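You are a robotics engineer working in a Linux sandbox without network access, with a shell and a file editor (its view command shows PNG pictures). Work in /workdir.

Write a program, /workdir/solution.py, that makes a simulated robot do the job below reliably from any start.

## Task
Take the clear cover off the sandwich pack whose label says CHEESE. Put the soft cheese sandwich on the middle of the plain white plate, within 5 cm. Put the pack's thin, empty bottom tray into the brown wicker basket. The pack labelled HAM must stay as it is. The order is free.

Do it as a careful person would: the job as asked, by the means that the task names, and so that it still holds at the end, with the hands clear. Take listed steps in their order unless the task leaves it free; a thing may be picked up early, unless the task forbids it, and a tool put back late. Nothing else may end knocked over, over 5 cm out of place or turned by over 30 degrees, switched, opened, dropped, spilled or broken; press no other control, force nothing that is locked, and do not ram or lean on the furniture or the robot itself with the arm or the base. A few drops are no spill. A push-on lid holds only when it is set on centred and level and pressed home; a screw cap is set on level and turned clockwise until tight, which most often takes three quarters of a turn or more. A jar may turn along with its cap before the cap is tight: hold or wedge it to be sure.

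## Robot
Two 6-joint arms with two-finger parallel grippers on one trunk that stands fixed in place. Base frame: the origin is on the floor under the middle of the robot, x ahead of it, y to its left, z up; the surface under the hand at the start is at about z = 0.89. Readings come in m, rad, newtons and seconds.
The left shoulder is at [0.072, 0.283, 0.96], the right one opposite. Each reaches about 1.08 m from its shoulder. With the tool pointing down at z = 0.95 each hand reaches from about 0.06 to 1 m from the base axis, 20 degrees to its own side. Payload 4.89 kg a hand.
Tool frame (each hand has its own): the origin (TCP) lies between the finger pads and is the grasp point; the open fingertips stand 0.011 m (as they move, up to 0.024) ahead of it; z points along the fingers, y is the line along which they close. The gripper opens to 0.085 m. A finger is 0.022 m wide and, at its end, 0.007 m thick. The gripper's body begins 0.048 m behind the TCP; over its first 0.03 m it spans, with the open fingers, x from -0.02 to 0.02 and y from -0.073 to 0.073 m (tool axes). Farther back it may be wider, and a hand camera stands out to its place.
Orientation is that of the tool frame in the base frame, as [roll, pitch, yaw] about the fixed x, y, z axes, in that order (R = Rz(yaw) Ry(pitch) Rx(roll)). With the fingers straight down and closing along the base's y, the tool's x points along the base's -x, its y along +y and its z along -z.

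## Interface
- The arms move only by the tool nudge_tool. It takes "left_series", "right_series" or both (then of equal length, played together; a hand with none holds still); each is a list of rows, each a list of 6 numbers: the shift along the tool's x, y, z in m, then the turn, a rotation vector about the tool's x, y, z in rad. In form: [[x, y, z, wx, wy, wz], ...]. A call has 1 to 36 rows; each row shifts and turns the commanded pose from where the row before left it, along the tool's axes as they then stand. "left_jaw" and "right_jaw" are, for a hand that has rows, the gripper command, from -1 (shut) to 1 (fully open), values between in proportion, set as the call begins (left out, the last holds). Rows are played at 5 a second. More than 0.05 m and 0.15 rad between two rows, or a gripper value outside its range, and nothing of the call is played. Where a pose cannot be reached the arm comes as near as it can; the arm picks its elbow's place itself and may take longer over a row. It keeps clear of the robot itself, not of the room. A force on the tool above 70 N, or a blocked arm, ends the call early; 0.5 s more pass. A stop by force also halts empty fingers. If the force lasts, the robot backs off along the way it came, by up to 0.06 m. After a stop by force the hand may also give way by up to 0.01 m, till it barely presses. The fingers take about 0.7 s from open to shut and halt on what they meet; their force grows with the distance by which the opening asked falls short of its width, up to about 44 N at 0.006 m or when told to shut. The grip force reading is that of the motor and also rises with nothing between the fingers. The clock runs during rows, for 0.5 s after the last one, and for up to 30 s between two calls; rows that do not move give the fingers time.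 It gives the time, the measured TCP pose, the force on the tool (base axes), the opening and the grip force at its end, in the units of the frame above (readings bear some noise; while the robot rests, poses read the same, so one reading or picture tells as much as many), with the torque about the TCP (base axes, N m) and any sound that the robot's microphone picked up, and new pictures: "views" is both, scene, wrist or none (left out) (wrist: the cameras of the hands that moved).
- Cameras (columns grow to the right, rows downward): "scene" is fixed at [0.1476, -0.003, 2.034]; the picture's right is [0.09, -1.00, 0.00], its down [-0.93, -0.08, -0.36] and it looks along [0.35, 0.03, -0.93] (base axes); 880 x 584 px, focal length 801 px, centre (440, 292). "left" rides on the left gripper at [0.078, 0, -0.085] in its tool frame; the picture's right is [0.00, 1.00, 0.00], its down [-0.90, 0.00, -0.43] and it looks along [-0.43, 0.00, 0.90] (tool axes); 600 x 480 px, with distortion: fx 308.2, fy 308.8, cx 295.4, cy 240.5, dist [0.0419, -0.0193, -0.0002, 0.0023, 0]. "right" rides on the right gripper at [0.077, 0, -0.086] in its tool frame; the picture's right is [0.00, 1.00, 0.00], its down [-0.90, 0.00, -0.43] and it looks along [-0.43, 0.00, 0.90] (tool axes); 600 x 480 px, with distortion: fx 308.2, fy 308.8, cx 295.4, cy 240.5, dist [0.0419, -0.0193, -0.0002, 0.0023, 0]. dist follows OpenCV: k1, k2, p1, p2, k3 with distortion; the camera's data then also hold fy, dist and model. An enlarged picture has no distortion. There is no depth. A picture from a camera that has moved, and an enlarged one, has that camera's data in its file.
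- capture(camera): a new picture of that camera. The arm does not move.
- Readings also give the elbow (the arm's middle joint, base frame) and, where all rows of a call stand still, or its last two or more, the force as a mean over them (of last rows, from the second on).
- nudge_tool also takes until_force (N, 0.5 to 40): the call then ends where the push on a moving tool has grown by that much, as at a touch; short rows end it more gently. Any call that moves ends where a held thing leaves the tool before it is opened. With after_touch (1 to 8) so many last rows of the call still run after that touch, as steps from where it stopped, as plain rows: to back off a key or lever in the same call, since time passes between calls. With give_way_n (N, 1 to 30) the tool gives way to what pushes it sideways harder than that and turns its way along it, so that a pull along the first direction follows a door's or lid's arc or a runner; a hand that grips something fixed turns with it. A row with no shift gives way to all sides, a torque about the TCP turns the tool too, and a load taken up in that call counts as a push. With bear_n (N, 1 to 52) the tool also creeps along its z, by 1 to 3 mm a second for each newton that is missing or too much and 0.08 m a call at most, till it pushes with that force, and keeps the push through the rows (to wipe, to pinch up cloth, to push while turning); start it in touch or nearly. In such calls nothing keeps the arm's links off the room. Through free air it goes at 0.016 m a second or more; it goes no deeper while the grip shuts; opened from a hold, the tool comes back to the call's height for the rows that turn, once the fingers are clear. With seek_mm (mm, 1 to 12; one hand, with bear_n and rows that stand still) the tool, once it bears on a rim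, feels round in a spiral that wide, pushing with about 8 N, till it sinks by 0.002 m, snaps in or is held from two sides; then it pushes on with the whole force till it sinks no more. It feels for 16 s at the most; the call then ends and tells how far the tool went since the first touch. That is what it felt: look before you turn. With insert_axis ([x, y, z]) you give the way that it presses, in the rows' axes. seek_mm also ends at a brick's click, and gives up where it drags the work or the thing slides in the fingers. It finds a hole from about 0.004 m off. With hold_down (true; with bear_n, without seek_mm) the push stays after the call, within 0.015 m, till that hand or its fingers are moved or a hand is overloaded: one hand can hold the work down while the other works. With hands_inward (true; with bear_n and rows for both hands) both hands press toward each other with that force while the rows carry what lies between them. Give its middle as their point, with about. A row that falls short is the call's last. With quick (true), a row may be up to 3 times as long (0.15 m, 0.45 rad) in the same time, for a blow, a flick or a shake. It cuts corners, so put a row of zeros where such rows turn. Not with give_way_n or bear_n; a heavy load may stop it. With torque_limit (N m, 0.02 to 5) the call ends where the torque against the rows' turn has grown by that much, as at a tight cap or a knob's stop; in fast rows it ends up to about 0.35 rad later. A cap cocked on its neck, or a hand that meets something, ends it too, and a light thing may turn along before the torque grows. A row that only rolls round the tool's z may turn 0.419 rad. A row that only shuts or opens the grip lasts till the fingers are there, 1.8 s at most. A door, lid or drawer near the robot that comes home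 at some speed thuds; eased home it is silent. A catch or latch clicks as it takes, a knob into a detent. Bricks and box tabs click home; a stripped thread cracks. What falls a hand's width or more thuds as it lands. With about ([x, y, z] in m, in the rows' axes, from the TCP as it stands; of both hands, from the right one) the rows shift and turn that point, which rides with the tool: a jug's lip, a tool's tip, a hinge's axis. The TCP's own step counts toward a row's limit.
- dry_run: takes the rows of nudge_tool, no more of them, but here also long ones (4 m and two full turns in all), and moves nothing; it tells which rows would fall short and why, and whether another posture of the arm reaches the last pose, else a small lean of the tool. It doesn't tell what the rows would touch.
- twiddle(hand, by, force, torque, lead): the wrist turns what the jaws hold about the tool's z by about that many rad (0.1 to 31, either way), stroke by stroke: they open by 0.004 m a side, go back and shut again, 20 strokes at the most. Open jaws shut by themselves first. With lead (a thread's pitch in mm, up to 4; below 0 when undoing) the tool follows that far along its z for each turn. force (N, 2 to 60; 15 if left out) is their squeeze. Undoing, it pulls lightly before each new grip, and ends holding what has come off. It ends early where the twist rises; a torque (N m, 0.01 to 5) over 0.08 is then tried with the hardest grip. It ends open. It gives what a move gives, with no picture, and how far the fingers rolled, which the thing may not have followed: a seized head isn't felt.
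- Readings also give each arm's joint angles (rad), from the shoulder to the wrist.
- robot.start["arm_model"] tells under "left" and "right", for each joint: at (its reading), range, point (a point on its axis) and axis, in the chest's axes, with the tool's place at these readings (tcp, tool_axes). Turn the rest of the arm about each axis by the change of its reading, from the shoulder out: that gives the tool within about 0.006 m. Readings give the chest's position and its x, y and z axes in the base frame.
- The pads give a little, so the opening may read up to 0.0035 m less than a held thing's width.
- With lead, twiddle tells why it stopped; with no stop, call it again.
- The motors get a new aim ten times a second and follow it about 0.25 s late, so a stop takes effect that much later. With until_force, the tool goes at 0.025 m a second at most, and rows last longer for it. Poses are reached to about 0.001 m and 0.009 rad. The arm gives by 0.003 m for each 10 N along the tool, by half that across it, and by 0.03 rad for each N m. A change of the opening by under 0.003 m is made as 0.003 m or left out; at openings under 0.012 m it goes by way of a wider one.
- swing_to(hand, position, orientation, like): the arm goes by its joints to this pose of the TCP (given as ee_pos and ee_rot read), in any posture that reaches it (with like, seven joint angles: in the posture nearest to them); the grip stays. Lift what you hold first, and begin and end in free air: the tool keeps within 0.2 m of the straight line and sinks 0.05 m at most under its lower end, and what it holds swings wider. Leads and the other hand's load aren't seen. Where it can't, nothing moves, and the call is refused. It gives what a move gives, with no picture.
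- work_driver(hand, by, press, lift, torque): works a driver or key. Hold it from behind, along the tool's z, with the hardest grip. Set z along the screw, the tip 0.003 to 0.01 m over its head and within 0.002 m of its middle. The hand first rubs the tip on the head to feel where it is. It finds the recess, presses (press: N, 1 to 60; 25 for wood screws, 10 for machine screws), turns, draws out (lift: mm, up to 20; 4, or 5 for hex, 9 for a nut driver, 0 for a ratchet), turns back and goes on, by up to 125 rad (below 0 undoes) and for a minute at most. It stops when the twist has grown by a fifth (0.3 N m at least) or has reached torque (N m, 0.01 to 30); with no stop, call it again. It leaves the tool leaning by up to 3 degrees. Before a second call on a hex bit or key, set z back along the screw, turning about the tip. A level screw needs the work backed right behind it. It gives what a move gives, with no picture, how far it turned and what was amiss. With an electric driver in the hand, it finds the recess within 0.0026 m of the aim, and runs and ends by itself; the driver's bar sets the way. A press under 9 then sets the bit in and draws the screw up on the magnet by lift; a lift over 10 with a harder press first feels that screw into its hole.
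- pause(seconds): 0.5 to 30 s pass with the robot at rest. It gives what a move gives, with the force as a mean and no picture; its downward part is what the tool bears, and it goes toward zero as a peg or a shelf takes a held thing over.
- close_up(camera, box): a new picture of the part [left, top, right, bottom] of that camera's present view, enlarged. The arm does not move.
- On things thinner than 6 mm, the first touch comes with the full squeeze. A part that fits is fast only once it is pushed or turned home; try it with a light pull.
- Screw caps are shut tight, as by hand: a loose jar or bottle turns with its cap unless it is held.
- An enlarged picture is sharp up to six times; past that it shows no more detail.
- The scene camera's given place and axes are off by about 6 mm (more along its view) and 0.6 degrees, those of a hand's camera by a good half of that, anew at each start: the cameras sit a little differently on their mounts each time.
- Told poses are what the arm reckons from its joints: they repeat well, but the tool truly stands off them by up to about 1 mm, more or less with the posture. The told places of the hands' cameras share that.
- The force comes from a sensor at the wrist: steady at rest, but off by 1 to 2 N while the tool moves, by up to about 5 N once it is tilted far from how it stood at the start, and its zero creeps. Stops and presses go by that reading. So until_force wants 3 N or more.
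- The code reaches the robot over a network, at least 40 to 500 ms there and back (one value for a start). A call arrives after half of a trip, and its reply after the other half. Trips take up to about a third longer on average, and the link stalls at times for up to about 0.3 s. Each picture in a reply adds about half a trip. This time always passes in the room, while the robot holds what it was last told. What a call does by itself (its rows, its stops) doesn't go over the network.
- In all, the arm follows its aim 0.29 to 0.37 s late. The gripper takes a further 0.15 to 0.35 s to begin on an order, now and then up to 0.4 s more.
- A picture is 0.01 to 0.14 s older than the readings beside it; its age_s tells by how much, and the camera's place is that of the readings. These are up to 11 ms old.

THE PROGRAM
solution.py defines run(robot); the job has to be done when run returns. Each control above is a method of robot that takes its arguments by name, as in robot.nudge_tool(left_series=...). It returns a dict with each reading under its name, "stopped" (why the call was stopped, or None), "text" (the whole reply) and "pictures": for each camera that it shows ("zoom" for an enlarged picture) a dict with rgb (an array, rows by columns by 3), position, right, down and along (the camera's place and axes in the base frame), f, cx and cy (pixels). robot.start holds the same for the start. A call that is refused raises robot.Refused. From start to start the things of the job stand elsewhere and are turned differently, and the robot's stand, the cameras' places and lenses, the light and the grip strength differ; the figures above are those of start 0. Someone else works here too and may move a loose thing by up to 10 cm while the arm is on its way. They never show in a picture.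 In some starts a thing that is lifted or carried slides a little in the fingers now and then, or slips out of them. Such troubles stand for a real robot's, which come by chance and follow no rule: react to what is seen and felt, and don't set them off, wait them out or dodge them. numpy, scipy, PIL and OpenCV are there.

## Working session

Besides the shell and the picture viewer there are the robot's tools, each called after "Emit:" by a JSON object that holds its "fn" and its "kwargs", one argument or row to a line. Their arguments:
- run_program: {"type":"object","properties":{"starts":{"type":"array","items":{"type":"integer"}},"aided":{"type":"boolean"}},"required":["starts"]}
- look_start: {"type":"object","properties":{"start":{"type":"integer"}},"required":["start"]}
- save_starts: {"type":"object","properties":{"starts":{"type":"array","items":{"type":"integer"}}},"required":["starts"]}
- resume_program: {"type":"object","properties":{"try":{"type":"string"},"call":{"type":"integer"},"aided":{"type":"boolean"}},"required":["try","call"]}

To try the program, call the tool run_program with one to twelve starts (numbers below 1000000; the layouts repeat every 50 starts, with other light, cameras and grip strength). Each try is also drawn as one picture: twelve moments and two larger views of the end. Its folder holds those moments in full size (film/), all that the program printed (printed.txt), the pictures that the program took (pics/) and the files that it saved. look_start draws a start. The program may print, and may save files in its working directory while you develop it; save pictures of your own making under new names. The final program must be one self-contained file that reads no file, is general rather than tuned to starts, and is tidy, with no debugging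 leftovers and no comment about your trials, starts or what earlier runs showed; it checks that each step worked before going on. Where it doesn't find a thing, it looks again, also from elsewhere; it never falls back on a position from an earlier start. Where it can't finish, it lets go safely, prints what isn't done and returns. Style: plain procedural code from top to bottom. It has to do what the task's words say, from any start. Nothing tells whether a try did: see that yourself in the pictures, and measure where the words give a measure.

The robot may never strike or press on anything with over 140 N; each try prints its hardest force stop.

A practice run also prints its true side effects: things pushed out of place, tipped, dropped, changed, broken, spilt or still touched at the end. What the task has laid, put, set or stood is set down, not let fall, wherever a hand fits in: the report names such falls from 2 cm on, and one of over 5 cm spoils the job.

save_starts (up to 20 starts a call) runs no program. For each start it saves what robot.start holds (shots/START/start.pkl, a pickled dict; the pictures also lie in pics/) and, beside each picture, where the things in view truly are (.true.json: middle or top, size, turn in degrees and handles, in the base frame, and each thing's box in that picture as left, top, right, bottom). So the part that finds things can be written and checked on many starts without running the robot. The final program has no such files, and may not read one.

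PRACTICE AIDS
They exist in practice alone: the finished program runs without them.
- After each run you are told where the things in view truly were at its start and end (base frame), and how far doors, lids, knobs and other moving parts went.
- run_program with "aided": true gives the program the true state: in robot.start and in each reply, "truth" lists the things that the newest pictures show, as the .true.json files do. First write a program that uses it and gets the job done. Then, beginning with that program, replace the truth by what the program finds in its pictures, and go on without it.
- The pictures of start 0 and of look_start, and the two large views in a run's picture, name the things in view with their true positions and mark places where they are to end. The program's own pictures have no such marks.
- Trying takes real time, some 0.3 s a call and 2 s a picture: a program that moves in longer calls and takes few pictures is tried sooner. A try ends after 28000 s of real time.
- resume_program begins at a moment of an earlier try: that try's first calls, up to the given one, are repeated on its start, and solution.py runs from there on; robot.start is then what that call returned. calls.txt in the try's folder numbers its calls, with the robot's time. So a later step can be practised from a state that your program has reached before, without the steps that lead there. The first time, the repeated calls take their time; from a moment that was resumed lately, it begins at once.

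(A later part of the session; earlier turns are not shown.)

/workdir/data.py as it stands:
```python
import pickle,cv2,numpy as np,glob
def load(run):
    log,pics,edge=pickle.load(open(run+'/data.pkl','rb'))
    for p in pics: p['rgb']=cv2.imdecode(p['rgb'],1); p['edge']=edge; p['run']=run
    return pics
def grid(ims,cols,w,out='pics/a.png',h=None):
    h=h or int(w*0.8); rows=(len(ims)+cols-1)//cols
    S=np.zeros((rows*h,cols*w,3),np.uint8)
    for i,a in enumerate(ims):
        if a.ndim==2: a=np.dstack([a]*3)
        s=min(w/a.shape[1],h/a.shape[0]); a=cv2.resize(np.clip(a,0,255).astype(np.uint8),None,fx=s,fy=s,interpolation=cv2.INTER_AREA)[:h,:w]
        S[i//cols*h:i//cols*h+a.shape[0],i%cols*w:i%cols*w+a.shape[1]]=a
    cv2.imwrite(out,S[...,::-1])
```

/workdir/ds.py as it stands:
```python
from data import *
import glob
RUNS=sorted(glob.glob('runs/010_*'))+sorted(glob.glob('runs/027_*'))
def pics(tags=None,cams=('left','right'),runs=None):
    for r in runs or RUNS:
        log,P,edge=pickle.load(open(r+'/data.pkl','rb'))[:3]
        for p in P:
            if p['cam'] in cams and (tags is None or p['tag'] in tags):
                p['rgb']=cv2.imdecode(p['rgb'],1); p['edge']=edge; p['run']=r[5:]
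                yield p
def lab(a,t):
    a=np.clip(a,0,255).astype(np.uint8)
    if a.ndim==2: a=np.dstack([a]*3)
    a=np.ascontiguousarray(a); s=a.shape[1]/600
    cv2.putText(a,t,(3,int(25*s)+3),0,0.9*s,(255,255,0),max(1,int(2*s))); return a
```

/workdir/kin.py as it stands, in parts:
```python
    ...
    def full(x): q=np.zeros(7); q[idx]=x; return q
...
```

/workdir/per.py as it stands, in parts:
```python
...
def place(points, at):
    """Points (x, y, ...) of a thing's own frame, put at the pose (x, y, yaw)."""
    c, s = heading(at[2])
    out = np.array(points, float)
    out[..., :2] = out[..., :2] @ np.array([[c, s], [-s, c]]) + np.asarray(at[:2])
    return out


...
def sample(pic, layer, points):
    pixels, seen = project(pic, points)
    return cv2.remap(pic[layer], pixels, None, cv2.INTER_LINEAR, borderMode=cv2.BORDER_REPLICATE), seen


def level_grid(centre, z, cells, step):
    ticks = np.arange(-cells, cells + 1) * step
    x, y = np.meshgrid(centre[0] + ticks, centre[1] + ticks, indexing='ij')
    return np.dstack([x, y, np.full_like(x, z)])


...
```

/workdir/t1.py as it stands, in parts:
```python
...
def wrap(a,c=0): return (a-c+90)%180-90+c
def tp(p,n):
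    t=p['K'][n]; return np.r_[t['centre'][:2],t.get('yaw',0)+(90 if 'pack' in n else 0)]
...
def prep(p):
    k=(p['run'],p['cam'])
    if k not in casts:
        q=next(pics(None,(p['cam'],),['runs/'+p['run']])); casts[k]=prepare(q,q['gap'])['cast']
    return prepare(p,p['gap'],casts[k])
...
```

Emit:
{"fn": "run_program", "kwargs": {
  "starts": [1,9,26,29,32,33],
  "aided": true
}}

```text
start 1: the program ran to its end; ended at 34 s after 16 calls; force stops 0; side effects: none; picture: runs/028_start1/film.png
truly, at the start (base frame, m): sandwich pack middle [0.57, -0.05, 0.894], turned -90.0 degrees; cheese sandwich middle [0.569, -0.051, 0.915]; side plate middle [0.633, 0.18, 0.9], turned 81.0 degrees; wicker basket middle [0.763, -0.301, 0.939], turned -117.0 degrees; sandwich pack cover middle [0.566, -0.05, 0.939], turned -90.0 degrees
truly, at the end (base frame, m): sandwich pack middle [0.57, -0.05, 0.894], turned -90.0 degrees; cheese sandwich middle [0.569, -0.051, 0.915]; side plate middle [0.633, 0.18, 0.9], turned 81.0 degrees; wicker basket middle [0.776, -0.393, 0.939], turned -116.0 degrees; sandwich pack cover middle [0.566, -0.05, 0.939], turned -90.0 degrees; sandwich pack cover middle [0.706, 0.535, 0.939], turned -96.0 degrees
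truly, parts that move: microwave door turns from 0 (shut) to 98 (open) degrees: 0 at the start, 0 to 0 on the way, 0 at the end
MOVED wicker basket 15.9 [0.763, -0.301, 0.939] -117.0 [0.776, -0.393, 0.939] -116.0 [0.4701, 0.2501, 1.2199] [0.7621, -0.302, 1.1492]

start 9: the program ran to its end; ended at 37 s after 16 calls; force stops 0; side effects: none; picture: runs/028_start9/film.png
truly, at the start (base frame, m): sandwich pack middle [0.62, -0.15, 0.894], turned -90.0 degrees; cheese sandwich middle [0.619, -0.151, 0.915]; side plate middle [0.723, 0.174, 0.9], turned 169.0 degrees; wicker basket middle [0.799, -0.409, 0.939], turned 56.0 degrees; sandwich pack cover middle [0.616, -0.15, 0.939], turned -90.0 degrees
truly, at the end (base frame, m): sandwich pack middle [0.62, -0.15, 0.894], turned -90.0 degrees; cheese sandwich middle [0.619, -0.151, 0.915]; side plate middle [0.723, 0.174, 0.9], turned 169.0 degrees; wicker basket middle [0.799, -0.409, 0.939], turned 56.0 degrees; sandwich pack cover middle [0.616, -0.15, 0.939], turned -90.0 degrees; sandwich pack cover middle [0.756, 0.435, 0.939], turned -96.0 degrees; ham sandwich middle [0.76, 0.435, 0.916]
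truly, parts that move: microwave door turns from 0 (shut) to 98 (open) degrees: 0 at the start, 0 to 0 on the way, 0 at the end

start 26: the program ran to its end; ended at 39 s after 16 calls; force stops 0; side effects: none; picture: runs/028_start26/film.png
truly, at the start (base frame, m): sandwich pack middle [0.67, -0.05, 0.894], turned -90.0 degrees; cheese sandwich middle [0.669, -0.05, 0.915]; side plate middle [0.784, 0.159, 0.9], turned -114.0 degrees; wicker basket middle [0.712, -0.328, 0.939], turned -8.0 degrees
truly, at the end (base frame, m): sandwich pack middle [0.67, -0.05, 0.894], turned -90.0 degrees; cheese sandwich middle [0.669, -0.05, 0.915]; side plate middle [0.784, 0.159, 0.9], turned -114.0 degrees; wicker basket middle [0.656, -0.293, 0.939], turned -8.0 degrees; sandwich pack cover middle [0.666, -0.05, 0.939], turned -90.0 degrees
truly, parts that move: microwave door turns from 0 (shut) to 98 (open) degrees: 0 at the start, 0 to 0 on the way, 0 at the end; toaster browning dial turns from 0 (shut) to 250 (open) degrees: 100 at the start, 100 to 100 on the way, 100 at the end
MOVED wicker basket 21.4 [0.712, -0.328, 0.939] -8.0 [0.694, -0.316, 0.939] -8.0 [0.4695, 0.2503, 1.2205] [0.7115, -0.3273, 1.0398]
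MOVED wicker basket 24.1 [0.694, -0.316, 0.939] -8.0 [0.656, -0.293, 0.939] -8.0 [0.4699, 0.2501, 1.2202] [0.4503, -0.3008, 1.2002]

start 29: the program ran to its end; ended at 34 s after 16 calls; force stops 0; side effects: none; picture: runs/028_start29/film.png
truly, at the start (base frame, m): sandwich pack middle [0.62, -0.05, 0.894], turned -90.0 degrees; cheese sandwich middle [0.619, -0.051, 0.915]; side plate middle [0.565, 0.175, 0.9], turned 168.0 degrees; wicker basket middle [0.875, -0.262, 0.939], turned -15.0 degrees; sandwich pack cover middle [0.616, -0.05, 0.939], turned -90.0 degrees
truly, at the end (base frame, m): sandwich pack middle [0.62, -0.05, 0.894], turned -90.0 degrees; cheese sandwich middle [0.619, -0.051, 0.915]; side plate middle [0.565, 0.175, 0.9], turned 168.0 degrees; wicker basket middle [0.875, -0.262, 0.939], turned -15.0 degrees; sandwich pack cover middle [0.616, -0.05, 0.939], turned -90.0 degrees

start 32: the program ran to its end; ended at 33 s after 16 calls; force stops 0; side effects: none; picture: runs/028_start32/film.png
truly, at the start (base frame, m): sandwich pack middle [0.57, -0.1, 0.894], turned -90.0 degrees; cheese sandwich middle [0.569, -0.101, 0.915]; side plate middle [0.474, 0.114, 0.9], turned -36.0 degrees; wicker basket middle [0.615, -0.445, 0.939], turned 157.0 degrees; sandwich pack cover middle [0.566, -0.1, 0.939], turned -90.0 degrees
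truly, at the end (base frame, m): sandwich pack middle [0.57, -0.1, 0.894], turned -90.0 degrees; cheese sandwich middle [0.569, -0.101, 0.915]; side plate middle [0.474, 0.114, 0.9], turned -36.0 degrees; wicker basket middle [0.615, -0.445, 0.939], turned 157.0 degrees; sandwich pack cover middle [0.566, -0.1, 0.939], turned -90.0 degrees; sandwich pack cover middle [0.706, 0.485, 0.939], turned -96.0 degrees; ham sandwich middle [0.71, 0.485, 0.916]; sandwich pack middle [0.71, 0.485, 0.894], turned -96.0 degrees
truly, parts that move: microwave door turns from 0 (shut) to 98 (open) degrees: 0 at the start, 0 to 0 on the way, 0 at the end; toaster browning dial turns from 0 (shut) to 250 (open) degrees: 100 at the start, 100 to 100 on the way, 100 at the end

start 33: the program ran to its end; ended at 31 s after 16 calls; force stops 0; side effects: none; picture: runs/028_start33/film.png
truly, at the start (base frame, m): sandwich pack middle [0.62, -0.05, 0.894], turned -90.0 degrees; cheese sandwich middle [0.619, -0.051, 0.915]; side plate middle [0.525, 0.462, 0.9], turned 165.0 degrees; wicker basket middle [0.651, -0.307, 0.939], turned 12.0 degrees; sandwich pack cover middle [0.616, -0.05, 0.939], turned -90.0 degrees
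truly, at the end (base frame, m): sandwich pack middle [0.62, -0.05, 0.894], turned -90.0 degrees; cheese sandwich middle [0.619, -0.051, 0.915]; side plate middle [0.525, 0.462, 0.9], turned 165.0 degrees; wicker basket middle [0.608, -0.335, 0.939], turned 12.0 degrees; sandwich pack cover middle [0.616, -0.05, 0.939], turned -90.0 degrees
truly, parts that move: toaster browning dial turns from 0 (shut) to 250 (open) degrees: 100 at the start, 100 to 100 on the way, 100 at the end
MOVED wicker basket 18.0 [0.651, -0.307, 0.939] 12.0 [0.618, -0.329, 0.939] 12.0 [0.4697, 0.25, 1.2201] [0.6511, -0.3069, 1.0403]
MOVED wicker basket 20.1 [0.618, -0.329, 0.939] 12.0 [0.608, -0.335, 0.939] 12.0 [0.4703, 0.2499, 1.2199] [0.45, -0.3004, 1.1993]
```

```bash
cd /workdir; cat > t3.py <<'E'
from t1 import *
ims=[]
def slope(at,res=0.0004):
    a=np.arange(0.0,0.125,res); y=np.arange(0.04,-0.04,-res)
    A,Y=np.meshgrid(a,y,indexing='ij')
    L=np.hypot(0.079,0.08)
    P=np.dstack([-A*0.079/L,Y,0.979-A*0.08/L])
    return place(P,at)
R=sorted(glob.glob('runs/028_*'))
for p in pics(('pack','packmid','ham'),runs=R[:4]):
    q=prep(p); T=tp(p,'sandwich pack'); T[2]=wrap(T[2])
    if p['tag']=='ham': T=T+[0.14,0.585,-6]
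    im,seen=sample(q,'rgb',slope(T)); ims.append(lab(im*1.3,p['tag']))
grid(ims,10,200,h=315)
d=pickle.load(open(f'shots/0/start.pkl','rb'))
print(d['arm_model']['left']['range'],d['arm_model']['right']['range'])
E
python t3.py
```

```text
[[-2.96706, 2.96706], [-1.65806, 1.95477], [0.0, 0.0], [0.03491, 2.86234], [-1.15192, 4.76475], [-2.96706, 2.96706], [-3.05433, 3.05433]] [[-2.96706, 2.96706], [-1.65806, 1.95477], [0.0, 0.0], [0.03491, 2.86234], [-1.15192, 4.76475], [-2.96706, 2.96706], [-3.05433, 3.05433]]
```

View /workdir/pics/a.png

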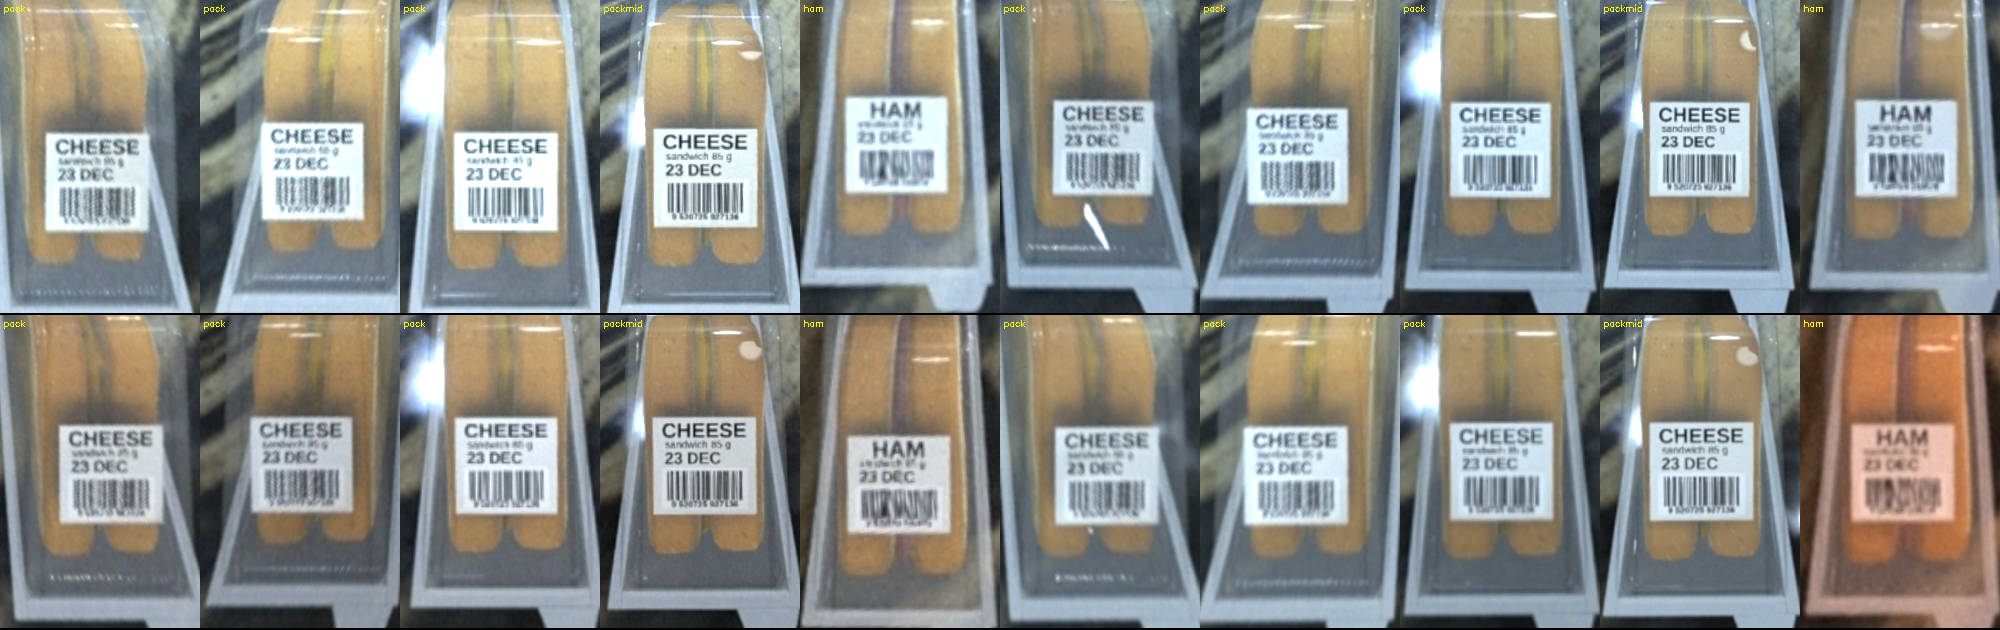

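```bash
cd /workdir; python - <<'E'
from t1 import *
R=sorted(glob.glob('runs/028_*')); ims=[]
for r in R+RUNS[4:9]:
  for c in('left','right'):
    out=[]
    for p in pics(None,(c,),[r]):
        f=np.log(cv2.GaussianBlur(p['rgb'].astype(np.float32),(0,0),2)+6)
        fin=f[420:470,np.r_[5:60,540:595]].reshape(-1,3); fin=np.median(fin,0)
        out.append('%.2f/%.2f'%(np.percentile((f[...,0]-f[...,2])[:280],20),fin[0]-fin[2]))
        if r.endswith('start29') and c=='left': ims.append(lab(p['rgb'],str(p['tag'])))
    print(r[5:],c,*out[:12])
grid(ims,5,380)
E
```

```text
028_start1 left -0.22/-0.22 -0.22/-0.20 -0.23/-0.20 -0.23/-0.17 -0.25/-0.19
028_start1 right -0.20/-0.23 -0.20/-0.23 -0.20/-0.24 -0.22/-0.25 -0.17/-0.26 -0.21/-0.26 -0.19/-0.25 -0.22/-0.27 -0.00/-0.28
028_start26 left -0.18/-0.24 -0.18/-0.21 -0.24/-0.22 -0.25/-0.29 -0.23/-0.16
028_start26 right -0.21/-0.31 -0.21/-0.23 -0.24/-0.25 -0.30/-0.25 -0.23/-0.24 -0.24/-0.24 -0.24/-0.22 -0.22/-0.24 -0.12/-0.22
028_start29 left -0.07/-0.13 -0.07/-0.15 -0.10/-0.24 -0.09/-0.07 -0.10/-0.07
028_start29 right -0.11/-0.13 -0.13/-0.14 -0.14/-0.11 -0.15/-0.13 -0.12/-0.12 -0.15/-0.07 -0.14/-0.10 -0.16/-0.12 0.06/-0.11
028_start32 left 0.31/0.20 0.30/0.33 0.26/0.18 0.26/0.36 0.29/0.39
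028_start32 right -0.18/-0.17 -0.17/-0.20 -0.18/-0.19 -0.17/-0.20 -0.18/-0.18 -0.18/-0.18 -0.18/-0.19 -0.13/-0.17 -0.02/-0.17
028_start33 left -0.08/-0.19 -0.08/-0.19 -0.10/-0.11 -0.12/-0.11 -0.13/-0.13
028_start33 right 0.01/-0.13 0.01/-0.02 -0.01/-0.06 -0.05/-0.03 0.00/-0.09 -0.00/-0.04 -0.01/-0.05 -0.01/-0.03 0.09/-0.10
028_start9 left -0.08/-0.11 -0.08/-0.11 -0.14/-0.12 -0.14/-0.13 -0.13/-0.10
028_start9 right -0.13/-0.23 -0.13/-0.22 -0.14/-0.17 -0.15/-0.16 -0.12/-0.17 -0.13/-0.19 -0.14/-0.20 -0.16/-0.24 0.02/-0.23
027_start11 left -0.11/-0.08 -0.11/-0.10 -0.11/-0.08 -0.10/-0.09 -0.11/-0.09 -0.11/-0.01 -0.15/-0.07 -0.10/-0.06 -0.07/-0.06 -0.15/-0.04 -0.13/-0.18
027_start11 right -0.08/-0.03 -0.10/-0.01 -0.09/0.01 -0.10/0.00 -0.06/-0.01 -0.08/-0.02 -0.13/-0.05 -0.09/-0.03 -0.04/-0.03 -0.09/-0.03 0.24/-0.08 0.11/-0.16
027_start14 left -0.12/-0.17 -0.12/-0.25 -0.13/-0.19 -0.13/-0.10 -0.12/-0.09 -0.10/-0.17 -0.13/-0.19 -0.12/-0.18 -0.12/-0.02 -0.13/-0.16 -0.13/-0.25
027_start14 right -0.16/-0.17 -0.15/-0.17 -0.13/-0.18 -0.15/-0.17 -0.16/-0.16 -0.16/-0.19 -0.14/-0.21 -0.16/-0.18 -0.16/-0.18 -0.17/-0.17 -0.07/-0.17 -0.08/-0.22
027_start17 left 0.06/0.02 0.07/0.03 0.07/-0.06 0.07/0.13 0.06/0.19 0.06/0.09 0.02/-0.01 0.10/-0.01 0.10/0.17 0.00/0.13 0.04/0.04
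027_start17 right -0.06/-0.07 -0.07/-0.23 -0.06/-0.09 -0.09/-0.08 -0.06/0.01 -0.05/-0.06 -0.07/-0.11 -0.07/-0.07 -0.05/-0.09 -0.08/-0.01 -0.01/0.00 -0.04/-0.13
027_start2 left -0.15/-0.19 -0.12/-0.15 -0.13/-0.03 -0.11/-0.01 -0.13/-0.02 -0.15/-0.01 -0.16/-0.21 -0.11/-0.04 -0.09/-0.00 -0.16/-0.00 -0.16/-0.09
027_start2 right -0.13/-0.17 -0.16/-0.29 -0.15/-0.21 -0.14/-0.19 -0.12/-0.13 -0.12/-0.35 -0.15/-0.08 -0.14/-0.34 -0.10/-0.32 -0.14/-0.20 -0.04/-0.18 -0.02/-0.26
027_start20 left 0.01/-0.14 0.02/-0.06 -0.01/-0.23 -0.00/0.03 0.01/0.05 0.02/-0.08 -0.04/-0.05 0.00/-0.22 0.02/0.04 -0.04/0.07 -0.03/-0.06
027_start20 right -0.07/-0.10 -0.09/-0.10 -0.07/-0.11 -0.08/-0.11 -0.07/-0.07 -0.09/-0.27 -0.06/-0.11 -0.09/-0.25 -0.07/-0.22 -0.10/-0.09 -0.10/-0.07 -0.04/-0.26
```

View /workdir/pics/a.png

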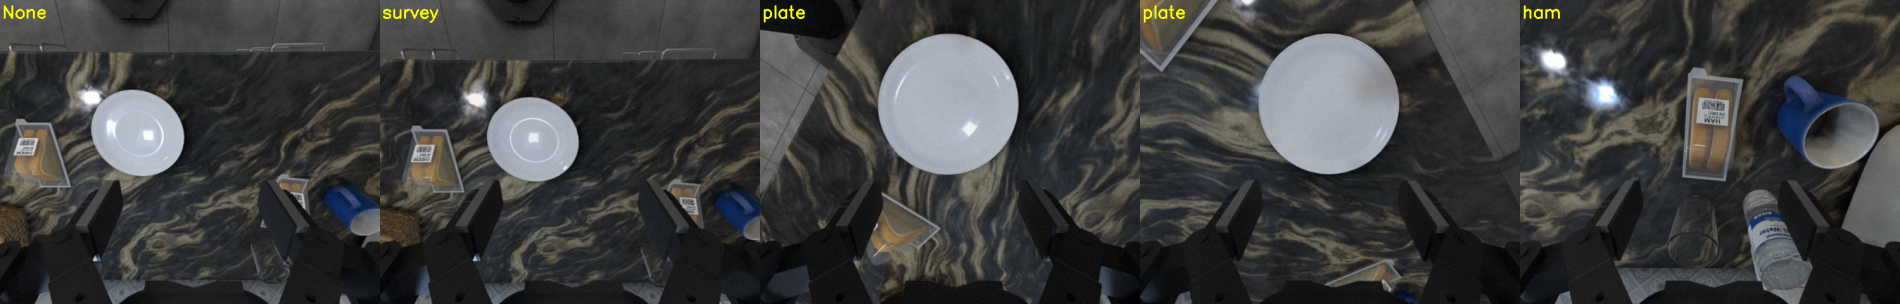

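```bash
cd /workdir; cat > t4.py <<'E'
from t1 import *
R=sorted(glob.glob('runs/028_*'))
ims=[]
def profile(pic,y,x0):
    step=0.0015
    G=level_grid([x0,y],TOP,160,step)
    light,seen=sample(pic,'light',G); warm,_=sample(pic,'warm',G)
    n=np.maximum(seen.sum(1),1)
    sm=cv2.GaussianBlur(light,(0,0),1.2); gx,gy=np.gradient(sm)
    seen=cv2.erode(seen.astype(np.uint8),np.ones((7,7)))>0
    line=((gx*gx-gy*gy)/(gx*gx+gy*gy+0.015**2)*seen).sum(1)/n
    w=cv2.GaussianBlur(warm,(0,0),2)
    band=np.abs(w-cv2.blur(w,(41,1)))
    rough=(np.minimum(band,0.06)*seen).sum(1)/n
    r2=(np.minimum(np.abs(gy),0.03)*seen).sum(1)/n
    return G[:,0,0],line,rough,r2,sample(pic,'rgb',G)[0]
k=0
for p in list(pics(('edge','survey'),('right',),R[:4]))+list(pics((None,),('right',),R[:4])):
    q=prep(p); x,line,rough,r2,im=profile(q,p['position'][1],p['edge']+0.05)
    pl=np.zeros((len(x),200,3),np.uint8)
    for v,c in((line*150+30,(255,255,255)),(rough*4000,(255,128,0)),(r2*8000,(0,255,0))):
        cv2.polylines(pl,[np.c_[v,np.arange(len(x))].astype(np.int32)],False,c)
    i=np.argmin(np.abs(x-p['edge'])); pl[i,150:]=(255,0,0)
    ims.append(lab(np.hstack([im*1.6,pl]),'%s %.3f'%(p['tag'],p['position'][0]-p['edge'])))
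grid(ims,4,500,h=310)
E
python t4.py
```

```text
(no output)
```

View /workdir/pics/a.png

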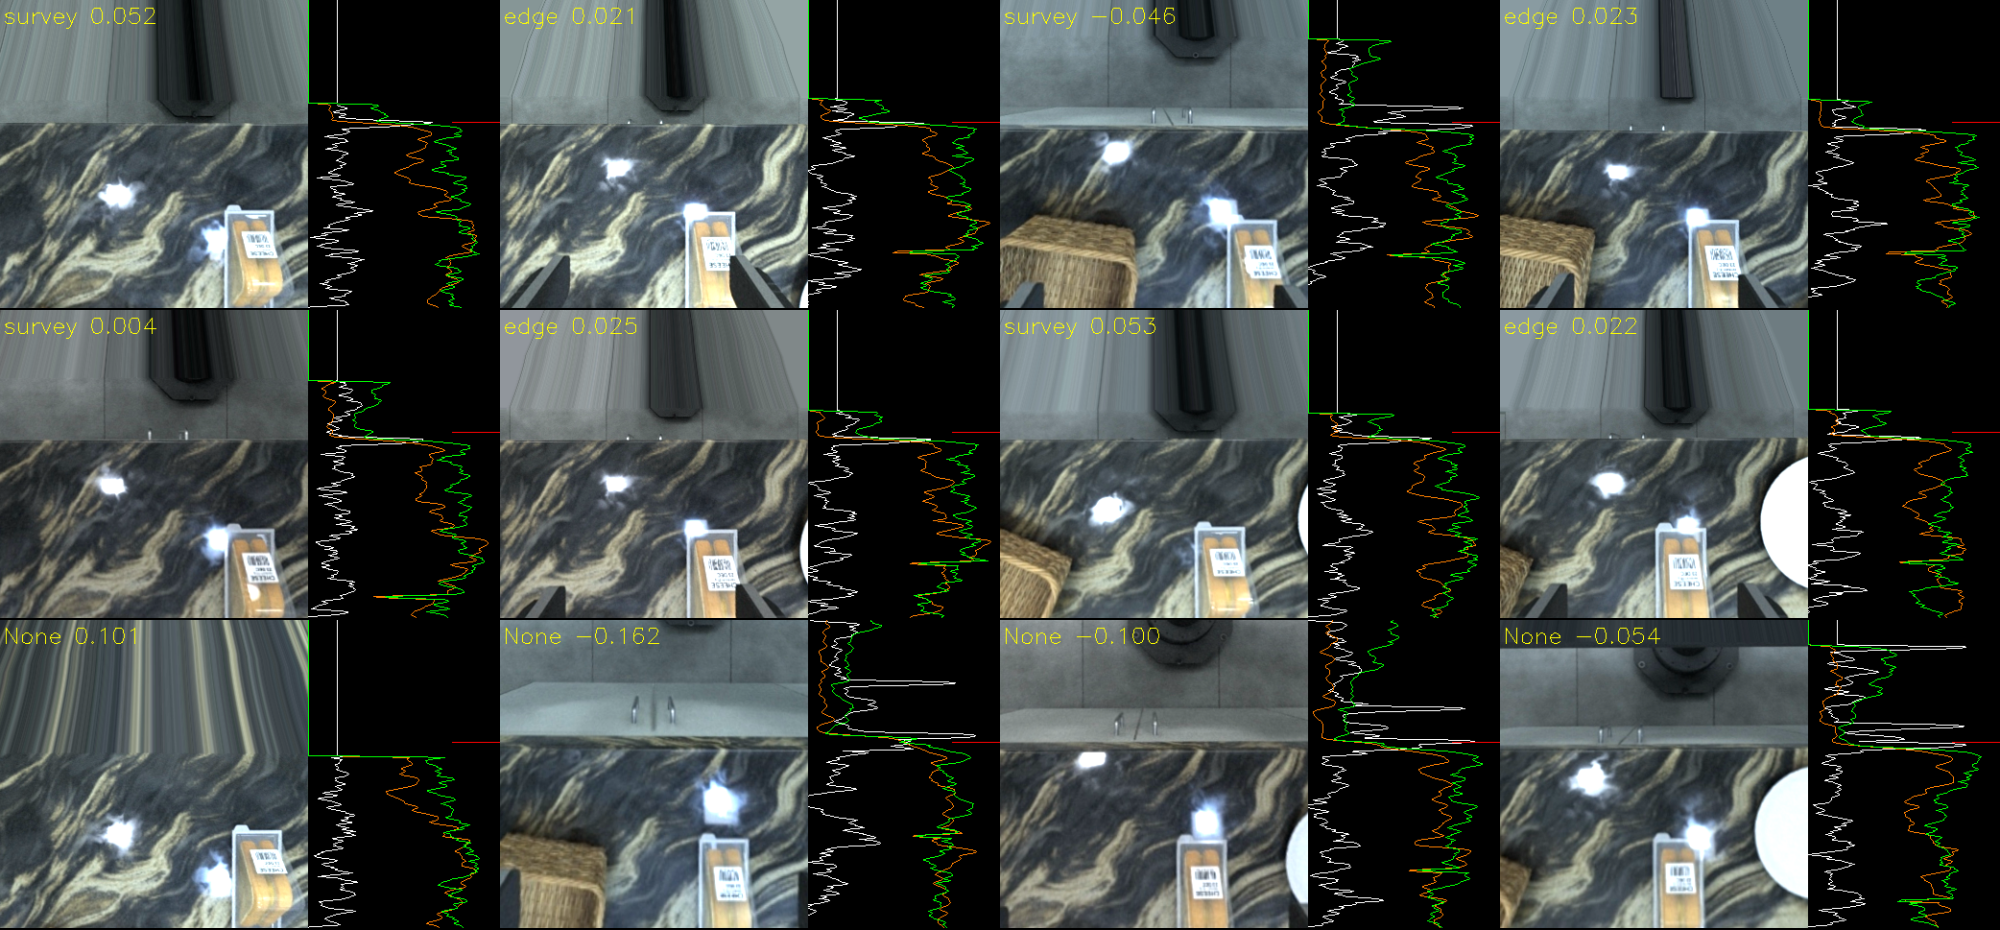

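```bash
cd /workdir; cat > per.py <<'E'
import cv2
import numpy as np
from scipy.optimize import minimize

TOP = 0.89


# ---------------------------------------------------------------- shapes
# A pose is (x, y, yaw in degrees, lift above where the thing stands on the counter).

def heading(yaw):
    return np.array([np.cos(np.radians(yaw)), np.sin(np.radians(yaw))])


def nearest_yaw(yaw, to=0.0):
    """Of the two opposite headings of a line, the one nearer to the given heading."""
    return (yaw - to + 90) % 180 - 90 + to


def apart(a, b):
    return float(np.hypot(a[0] - b[0], a[1] - b[1]))


def place(points, at):
    """Points of a thing's own frame, in the base frame."""
    c, s = heading(at[2])
    out = np.array(points, float)
    out[..., :2] = out[..., :2] @ np.array([[c, s], [-s, c]]) + np.asarray(at[:2])
    out[..., 2:] += at[3]
    return out


def box_outline(length, width, corner, z):
    """Rows of x, y, z and the inward normal along the straight sides of a level rectangle."""
    rows = []
    for side in (-1, 1):
        rows += [(x, side * width / 2, z, 0, -side) for x in np.linspace(-1, 1, 18) * (length / 2 - corner)]
        rows += [(side * length / 2, y, z, -side, 0) for y in np.linspace(-1, 1, 12) * (width / 2 - corner)]
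    return np.array(rows)


def round_outline(radius, z):
    rays = np.array([heading(a) for a in range(0, 360, 6)])
    return np.c_[rays * radius, np.full(len(rays), z), -rays]


COVER = dict(outline=box_outline(0.168, 0.076, 0.003, TOP + 0.010), layer='pale', step=0.002, contrast=0.15)
TRAY = dict(outline=box_outline(0.162, 0.070, 0.008, TOP + 0.008), layer='pale', step=0.002, contrast=0.12)
BASKET = dict(outline=box_outline(0.270, 0.188, 0.025, TOP + 0.091), layer='warm', step=0.003, contrast=0.15)
PLATE = dict(outline=round_outline(0.099, TOP + 0.019), layer='light', step=0.003, contrast=0.3)
BREAD = np.array([(side * x, z) for side in (-1, 1) for x, z in ((0.063, 0.0), (0.063, 0.006), (0.008, 0.056))])
SANDWICH_STANDING = np.array([(x, y, TOP + z) for x, z in BREAD for y in (-0.024, 0.024)])
SANDWICH_LYING = np.array([(x, y - 0.028, TOP + z) for x, y in BREAD for z in (0.0, 0.048)])


# ---------------------------------------------------------------- pictures

def camera_axes(pic):
    return np.array([pic['right'], pic['down'], pic['along']], float).T


def prepare(pic, gap, cast=None, offset=(0, 0, 0)):
    """The picture with its colour cast and mounting offset taken out, and the layers that things show in."""
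    logs = np.log(cv2.GaussianBlur(pic['rgb'].astype(np.float32), (0, 0), 0.8) + 6)
    red, green, blue = np.moveaxis(logs, 2, 0)
    if cast is None:
        cast = [float(np.percentile(colour - blue, 30)) for colour in (red, green)]
    warm, yellow = red - blue - cast[0], green - blue - cast[1]
    return dict(pic, position=pic['position'] + camera_axes(pic) @ offset, gap=gap, cast=cast, light=green,
                warm=warm, brown=np.minimum(warm, 2.2 * yellow), pale=blue - 1.2 * warm)


def project(pic, points):
    """Pixels of base-frame points, and whether each is in view and not behind the fingers."""
    rel = (np.asarray(points, float) - pic['position']) @ camera_axes(pic)
    depth = np.maximum(rel[..., 2], 1e-3)
    x, y = rel[..., 0] / depth, rel[..., 1] / depth
    seen = depth > 0.01
    if pic['gap'] is not None:
        between = (np.abs(x) < pic['gap'] / 0.25 - 0.035) & (y < 0.62)
        beside = (np.abs(x) > pic['gap'] / 0.25 + 0.04 + 1.1 * y) & (y < 0.36)
        seen &= (y < 0.11) | between | beside
    if 'dist' in pic:
        k1, k2, p1, p2, k3 = pic['dist']
        r = np.minimum(x * x + y * y, 2.5)
        gain = 1 + r * (k1 + r * (k2 + r * k3))
        x, y = (x * gain + 2 * p1 * x * y + p2 * (r + 2 * x * x),
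                y * gain + 2 * p2 * x * y + p1 * (r + 2 * y * y))
    u, v = pic['cx'] + pic['f'] * x, pic['cy'] + pic.get('fy', pic['f']) * y
    rows, cols = pic['rgb'].shape[:2]
    seen &= (u > 2) & (u < cols - 3) & (v > 2) & (v < rows - 3)
    return np.stack([u, v], -1).astype(np.float32), seen


def sample(pic, layer, points):
    """A layer's values at a table of base-frame points, and which of them are in view."""
    pixels, seen = project(pic, points)
    return cv2.remap(pic[layer], pixels, None, cv2.INTER_LINEAR, borderMode=cv2.BORDER_REPLICATE), seen


def level_grid(centre, z, cells, step):
    """A square table of points at height z; rows run along x, columns along y."""
    ticks = np.arange(-cells, cells + 1) * step
    x, y = np.meshgrid(centre[0] + ticks, centre[1] + ticks, indexing='ij')
    return np.dstack([x, y, np.full_like(x, z)])


def settle(cost, start, scale):
    """The pose near start with the least cost; scale is the size of a first step in each of its numbers."""
    n = len(start)
    found = minimize(lambda change: cost(start + change * scale) + 0.02 * change @ change, np.zeros(n),
                     method='Nelder-Mead',
                     options=dict(initial_simplex=np.r_[np.zeros((1, n)), np.eye(n)], xatol=0.03, fatol=0.01))
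    return start + found.x * scale


def outline_steps(pic, kind, at):
    """How clearly the kind's layer rises inward at each point of its outline, and which points are in view."""
    outline = kind['outline']
    inward = np.c_[outline[:, 3:], np.zeros(len(outline))] * kind['step']
    values, seen = sample(pic, kind['layer'], place([outline[:, :3] + k * inward for k in (1.2, 0.6, -0.6, -1.2)], at))
    return (values[0] + values[1] - values[2] - values[3]) / (2 * kind['contrast']), seen.all(0)


def fit_outline(pic, kind, guess):
    """The pose near the guess that fits best, how well the seen part fits (up to 1), and the share that is seen."""
    def cost(at):
        steps, seen = outline_steps(pic, kind, at)
        return -np.sum(np.tanh(steps / 3) * seen)

    at = settle(cost, np.array(guess, float), np.array([kind['step'], kind['step'], 1, 2 * kind['step']]))
    steps, seen = outline_steps(pic, kind, at)
    return at, np.sum(np.tanh(steps) * seen) / max(seen.sum(), 1), seen.mean()


def scan_outline(pic, kind, centre, reach, lift=0.0, coarse=1):
    """Like fit_outline, but tries every place within reach of the centre and every heading."""
    outline, step = kind['outline'], kind['step'] * coarse
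    near = int(reach / step)
    far = near + int(np.hypot(*outline[:, :2].T).max() / step) + 2
    image, seen = sample(pic, kind['layer'], level_grid(centre, outline[0, 2] + lift, far, step))
    gx, gy = np.gradient(cv2.GaussianBlur(image, (0, 0), 1.0))
    scale = seen / np.sqrt(gx * gx + gy * gy + (0.2 * kind['contrast']) ** 2)
    gx, gy = gx * scale, gy * scale
    best, guess = -np.inf, None
    for yaw in [0] if kind is PLATE else range(-90, 90, 3):
        cells = np.rint(place(outline[:, :2], (0, 0, yaw, 0)) / step).astype(int) + far - near
        total = np.zeros((2 * near + 1, 2 * near + 1), np.float32)
        for (i, j), (nx, ny) in zip(cells, place(outline[:, 3:], (0, 0, yaw, 0)).tolist()):
            window = np.s_[i:i + 2 * near + 1, j:j + 2 * near + 1]
            match = gx[window] * nx + gy[window] * ny
            total += match * match * match
        if total.max() > best:
            cell = np.array(np.unravel_index(total.argmax(), total.shape))
            best, guess = total.max(), np.r_[np.asarray(centre[:2]) + (cell - near) * step, yaw, lift]
    return fit_outline(pic, kind, guess)


def brown_blobs(pic, centre, reach, z, step, level=0.42):
    """The brown or orange patches on the level plane z, largest first, each as (area, points, cut off)."""
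    grid = level_grid(centre, z, int(reach / step), step)
    brown, seen = sample(pic, 'brown', grid)
    mask = ((cv2.GaussianBlur(brown, (0, 0), 1.0) > level) & seen).astype(np.uint8)
    mask = cv2.morphologyEx(mask, cv2.MORPH_OPEN, np.ones((3, 3), np.uint8))
    count, labels = cv2.connectedComponents(cv2.morphologyEx(mask, cv2.MORPH_CLOSE, np.ones((5, 5), np.uint8)))
    hidden = cv2.dilate((~seen).astype(np.uint8), np.ones((5, 5), np.uint8)) > 0
    blobs = [labels == k for k in range(1, count)]
    return sorted(((blob.sum() * step ** 2, grid[blob][:, :2], hidden[blob].any()) for blob in blobs),
                  key=lambda blob: -blob[0])


def hull(points):
    return cv2.convexHull(np.float32(points) * 1000)


def fit_sandwich(pic, patch, z, shape, lift):
    """The pose at which the shape covers the patch on the plane z best, and the overlap (up to 1)."""
    eye, target = pic['position'], hull(patch)

    def overlap(at):
        rays = place(shape, np.r_[at, lift]) - eye
        shadow = hull(eye[:2] + rays[:, :2] * (z - eye[2]) / rays[:, 2:])
        both = cv2.intersectConvexConvex(shadow, target)[0]
        return both / (cv2.contourArea(shadow) + cv2.contourArea(target) - both)

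    start = max((np.r_[patch.mean(0), yaw] for yaw in range(-180, 180, 10)), key=overlap)
    at = settle(lambda at: -100 * overlap(at), start, np.array([0.004, 0.004, 4]))
    return np.r_[at, lift], overlap(at)


def read_label(pic, at):
    """The word that heads the label of the pack at this pose, or None."""
    step = 0.0004
    down, across = np.meshgrid(np.arange(0.025, 0.075, step), np.arange(0.03, -0.03, -step), indexing='ij')
    slope = np.dstack([-0.70 * down, across, TOP + 0.089 - 0.71 * down])
    ends = [sample(pic, 'rgb', place(slope, at + (0, 0, turn, 0)))[0][..., 2] for turn in (0, 180)]
    scores = {}
    for word in ('CHEESE', 'HAM'):
        ink = cv2.putText(np.zeros((80, 400), np.uint8), word, (10, 60), cv2.FONT_HERSHEY_SIMPLEX, 2, 255, 8)
        x, y, w, h = cv2.boundingRect(ink)
        width = {'CHEESE': 84, 'HAM': 52}[word]
        ink = cv2.resize(ink[y:y + h, x:x + w], (width, 16), interpolation=cv2.INTER_AREA)
        ink = cv2.GaussianBlur(np.pad(ink, ((4, 2), ((94 - width) // 2,) * 2)), (0, 0), 1.3)
        scores[word] = max(cv2.matchTemplate(end, 255 - ink, cv2.TM_CCOEFF_NORMED).max() for end in ends)
    return scores


def find_edge(pic):
    """The x at which the plain floor gives way to the veined counter top, or None."""
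    grid = level_grid(pic['position'], TOP, 150, 0.0015)
    warm, seen = sample(pic, 'warm', grid)
    warm = cv2.GaussianBlur(warm, (0, 0), 1.5)
    count = seen.sum(1)
    veins = (np.minimum(np.abs(warm - cv2.blur(warm, (41, 1))), 0.06) * seen).sum(1) / np.maximum(count, 1)
    rows = [i for i in range(12, len(veins) - 24) if count[i - 12] > 100]
    rise = [veins[i:i + 24].mean() - veins[i - 12:i].mean() for i in rows]
    row = rows[int(np.argmax(rise))]
    gx, gy = np.gradient(cv2.GaussianBlur(sample(pic, 'light', grid)[0], (0, 0), 1.0))
    line = (gx * gx / (gx * gx + gy * gy + 0.015 ** 2) * seen).sum(1)
    ratio = veins[row:row + 24].mean() / veins[row - 12:row].mean()
    row += int(np.argmax(line[row - 4:row + 5])) - 4
    return grid[row, 0, 0], ratio


def mount_offset(views):
    """The camera's offset on its mount, from (picture, fitted pose) pairs of one standing thing."""
    rows = np.vstack([np.c_[np.eye(3)[:, :2], -camera_axes(pic)] for pic, _ in views])
    seen_at = np.concatenate([at[[0, 1, 3]] for _, at in views])
    return np.linalg.lstsq(rows, seen_at, rcond=None)[0][2:]
E
cat > t1.py <<'E'
from ds import *; from per import *
import time,sys
np.set_printoptions(precision=2,suppress=True,linewidth=200)
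wrap=nearest_yaw
def tp(p,n):
    t=p['K'][n]; return np.r_[t['centre'][:2],wrap(t.get('yaw',0)+(90 if 'pack' in n else 0)),0]
casts={}
def prep(p,off=(0,0,0)):
    k=(p['run'],p['cam'])
    if k not in casts:
        q=next(pics(None,(p['cam'],),['runs/'+p['run']])); casts[k]=prepare(q,q['gap'])['cast']
    return prepare(p,p['gap'],casts[k],off)
def err(at,T):
    e=(at-T)*[1000,1000,1,1000]; e[2]=wrap(e[2]); return '%.1f %.1f %.1f° z%.1f'%tuple(e)
E
cat > t5.py <<'E'
from t1 import *
for r in sorted(glob.glob('runs/028_*')):
  P=list(pics(None,runs=[r])); print(r)
  for cam,tag,kind,name in(('right','pack',COVER,'sandwich pack'),('left','plate',PLATE,'side plate')):
    V=[]
    for p in P:
        if p['tag']==tag:
            q=prep(p); at,s,v=scan_outline(q,kind,tp(p,name),0.1); V.append((q,at))
    off=mount_offset(V[:2]); out=[]
    for p in P:
        if p['cam']!=cam: continue
        q=prep(p,off); t=p['tag']
        if t in('pack','packmid','plate'):
            at,s,v=scan_outline(q,kind,tp(p,name),0.1); out.append('%s %s s%.2f'%(t,err(at,tp(p,name)),s))
        if t=='pack' or t=='ham':
            if t=='ham': at,s,v=scan_outline(q,COVER,tp(p,'sandwich pack')+[0.14,0.585,0,0],0.1)
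            out.append(t+' C%.2f H%.2f'%tuple(read_label(q,at).values()))
        if t=='basket':
            at,s,v=scan_outline(q,BASKET,tp(p,'wicker basket'),0.1); out.append('%s %s s%.2f v%.2f'%(t,err(at,tp(p,'wicker basket')),s,v)); b=at
        if t=='trayover':
            at,s,v=fit_outline(q,BASKET,b); out.append('%s %s s%.2f v%.2f'%(t,err(at,tp(p,'wicker basket')),s,v))
        if t in('edge','survey'):
            e,ra=find_edge(q); out.append('%s %.1f r%.1f'%(t,1000*(e-p['edge']),ra))
    print('  ',off*1000,' | '.join(out))
E
python t5.py
```

```text
runs/028_start1
   [1.89 7.06 0.02] survey 7.2 r4.0 | edge 8.2 r5.4 | pack -1.6 -0.2 0.2° z-0.1 s0.78 | pack C0.85 H0.58 | pack -1.4 -0.4 -0.0° z0.4 s0.78 | pack C0.87 H0.55 | pack -2.2 -0.5 0.1° z0.6 s0.87 | pack C0.84 H0.54 | packmid -1.6 -0.2 -0.3° z1.0 s0.81 | basket -0.8 0.6 -0.4° z0.1 s0.97 v0.90 | trayover -0.6 1.8 -0.4° z1.0 s0.98 v0.52
   [-1.4 -5.1  4.6] survey 12.6 r3.1 | plate 1.2 -0.5 -80.6° z-0.0 s0.97 | plate 1.1 -0.4 -80.9° z0.1 s0.99 | ham C0.51 H0.91
runs/028_start26
   [-1.51 -0.27 -0.84] survey 5.7 r5.4 | edge 16.7 r7.0 | pack 1.2 -1.4 -0.2° z0.3 s0.79 | pack C0.88 H0.58 | pack 1.1 -1.3 -0.0° z0.1 s0.80 | pack C0.86 H0.58 | pack 0.4 -1.8 -0.3° z1.6 s0.87 | pack C0.84 H0.59 | packmid 0.7 -1.2 -0.5° z1.5 s0.82 | basket 1.1 -2.6 -0.4° z-0.0 s0.97 v0.90 | trayover 23.1 -14.4 -0.9° z-0.1 s0.99 v0.52
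   [ 3.75 -3.73  4.38] survey 2.6 r4.9 | plate 0.0 0.7 -67.0° z0.0 s0.99 | plate 0.1 0.6 -64.0° z0.0 s1.00 | ham C0.46 H0.91
runs/028_start29
   [ 2.65 -1.89  3.33] survey 12.4 r4.5 | edge 12.4 r9.2 | pack 0.8 -0.3 0.2° z0.3 s0.78 | pack C0.88 H0.58 | pack 0.7 -0.4 0.2° z0.1 s0.79 | pack C0.86 H0.57 | pack 1.5 -0.4 0.2° z-0.8 s0.86 | pack C0.82 H0.51 | packmid 0.3 0.8 0.3° z1.9 s0.83 | basket 2.0 -1.8 0.7° z0.7 s0.96 v0.92 | trayover 1.7 -0.6 0.1° z1.6 s0.98 v0.48
   [-1.75  2.12  3.1 ] survey 8.3 r5.1 | plate -1.3 -1.2 11.8° z0.0 s0.99 | plate -1.3 -1.2 12.2° z-0.2 s0.98 | ham C0.49 H0.87
runs/028_start32
   [-0.02 -1.53  3.27] survey 10.7 r3.8 | edge 8.7 r4.3 | pack -0.4 -0.1 0.5° z0.3 s0.78 | pack C0.84 H0.60 | pack -0.6 -0.2 0.3° z0.1 s0.77 | pack C0.87 H0.58 | pack -0.2 -0.3 0.5° z0.8 s0.88 | pack C0.89 H0.54 | packmid -1.4 0.1 0.2° z0.9 s0.79 | basket -0.0 -0.5 0.2° z2.4 s0.98 v0.83 | trayover 3.8 -2.4 0.2° z-0.5 s0.98 v0.50
   [ 0.67 -0.12  5.66] survey 13.8 r2.6 | plate 0.7 -0.7 36.8° z0.1 s0.99 | plate 1.0 -0.9 35.9° z-0.2 s0.96 | ham C0.51 H0.89
runs/028_start33
   [ 1.69  1.26 -1.43] survey 10.0 r6.7 | edge 14.3 r5.8 | pack -0.8 0.5 -0.2° z-1.0 s0.78 | pack C0.80 H0.60 | pack -1.1 0.5 -0.2° z0.2 s0.78 | pack C0.80 H0.60 | pack -0.9 0.0 -0.2° z0.2 s0.86 | pack C0.81 H0.53 | packmid -1.2 0.4 -0.4° z0.6 s0.84 | basket 0.8 0.4 -0.3° z0.2 s0.94 v0.92 | trayover 38.1 13.9 -0.3° z-0.5 s0.68 v0.52
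   [-0.21 -0.6  -1.25] survey 8.0 r4.9 | plate 1.0 -1.9 15.8° z0.1 s0.92 | plate 0.9 -2.0 17.3° z-0.1 s1.00 | ham C0.47 H0.86
runs/028_start9
   [-3.17 -1.93 -2.42] survey 7.4 r6.3 | edge 10.8 r8.7 | pack -0.9 -1.0 0.2° z0.2 s0.77 | pack C0.83 H0.60 | pack -1.1 -0.9 0.5° z-0.5 s0.78 | pack C0.83 H0.60 | pack -1.3 -0.7 0.4° z0.9 s0.87 | pack C0.83 H0.54 | packmid -1.7 -0.9 0.5° z0.7 s0.83 | basket -1.1 1.7 0.5° z1.0 s0.95 v0.90 | trayover 0.9 3.0 0.5° z-0.8 s0.98 v0.52
   [-0.97 -1.31  3.35] survey 11.3 r2.8 | plate 1.1 0.1 11.4° z0.0 s0.92 | plate 1.0 -0.2 11.4° z0.3 s0.93 | ham C0.43 H0.91
```

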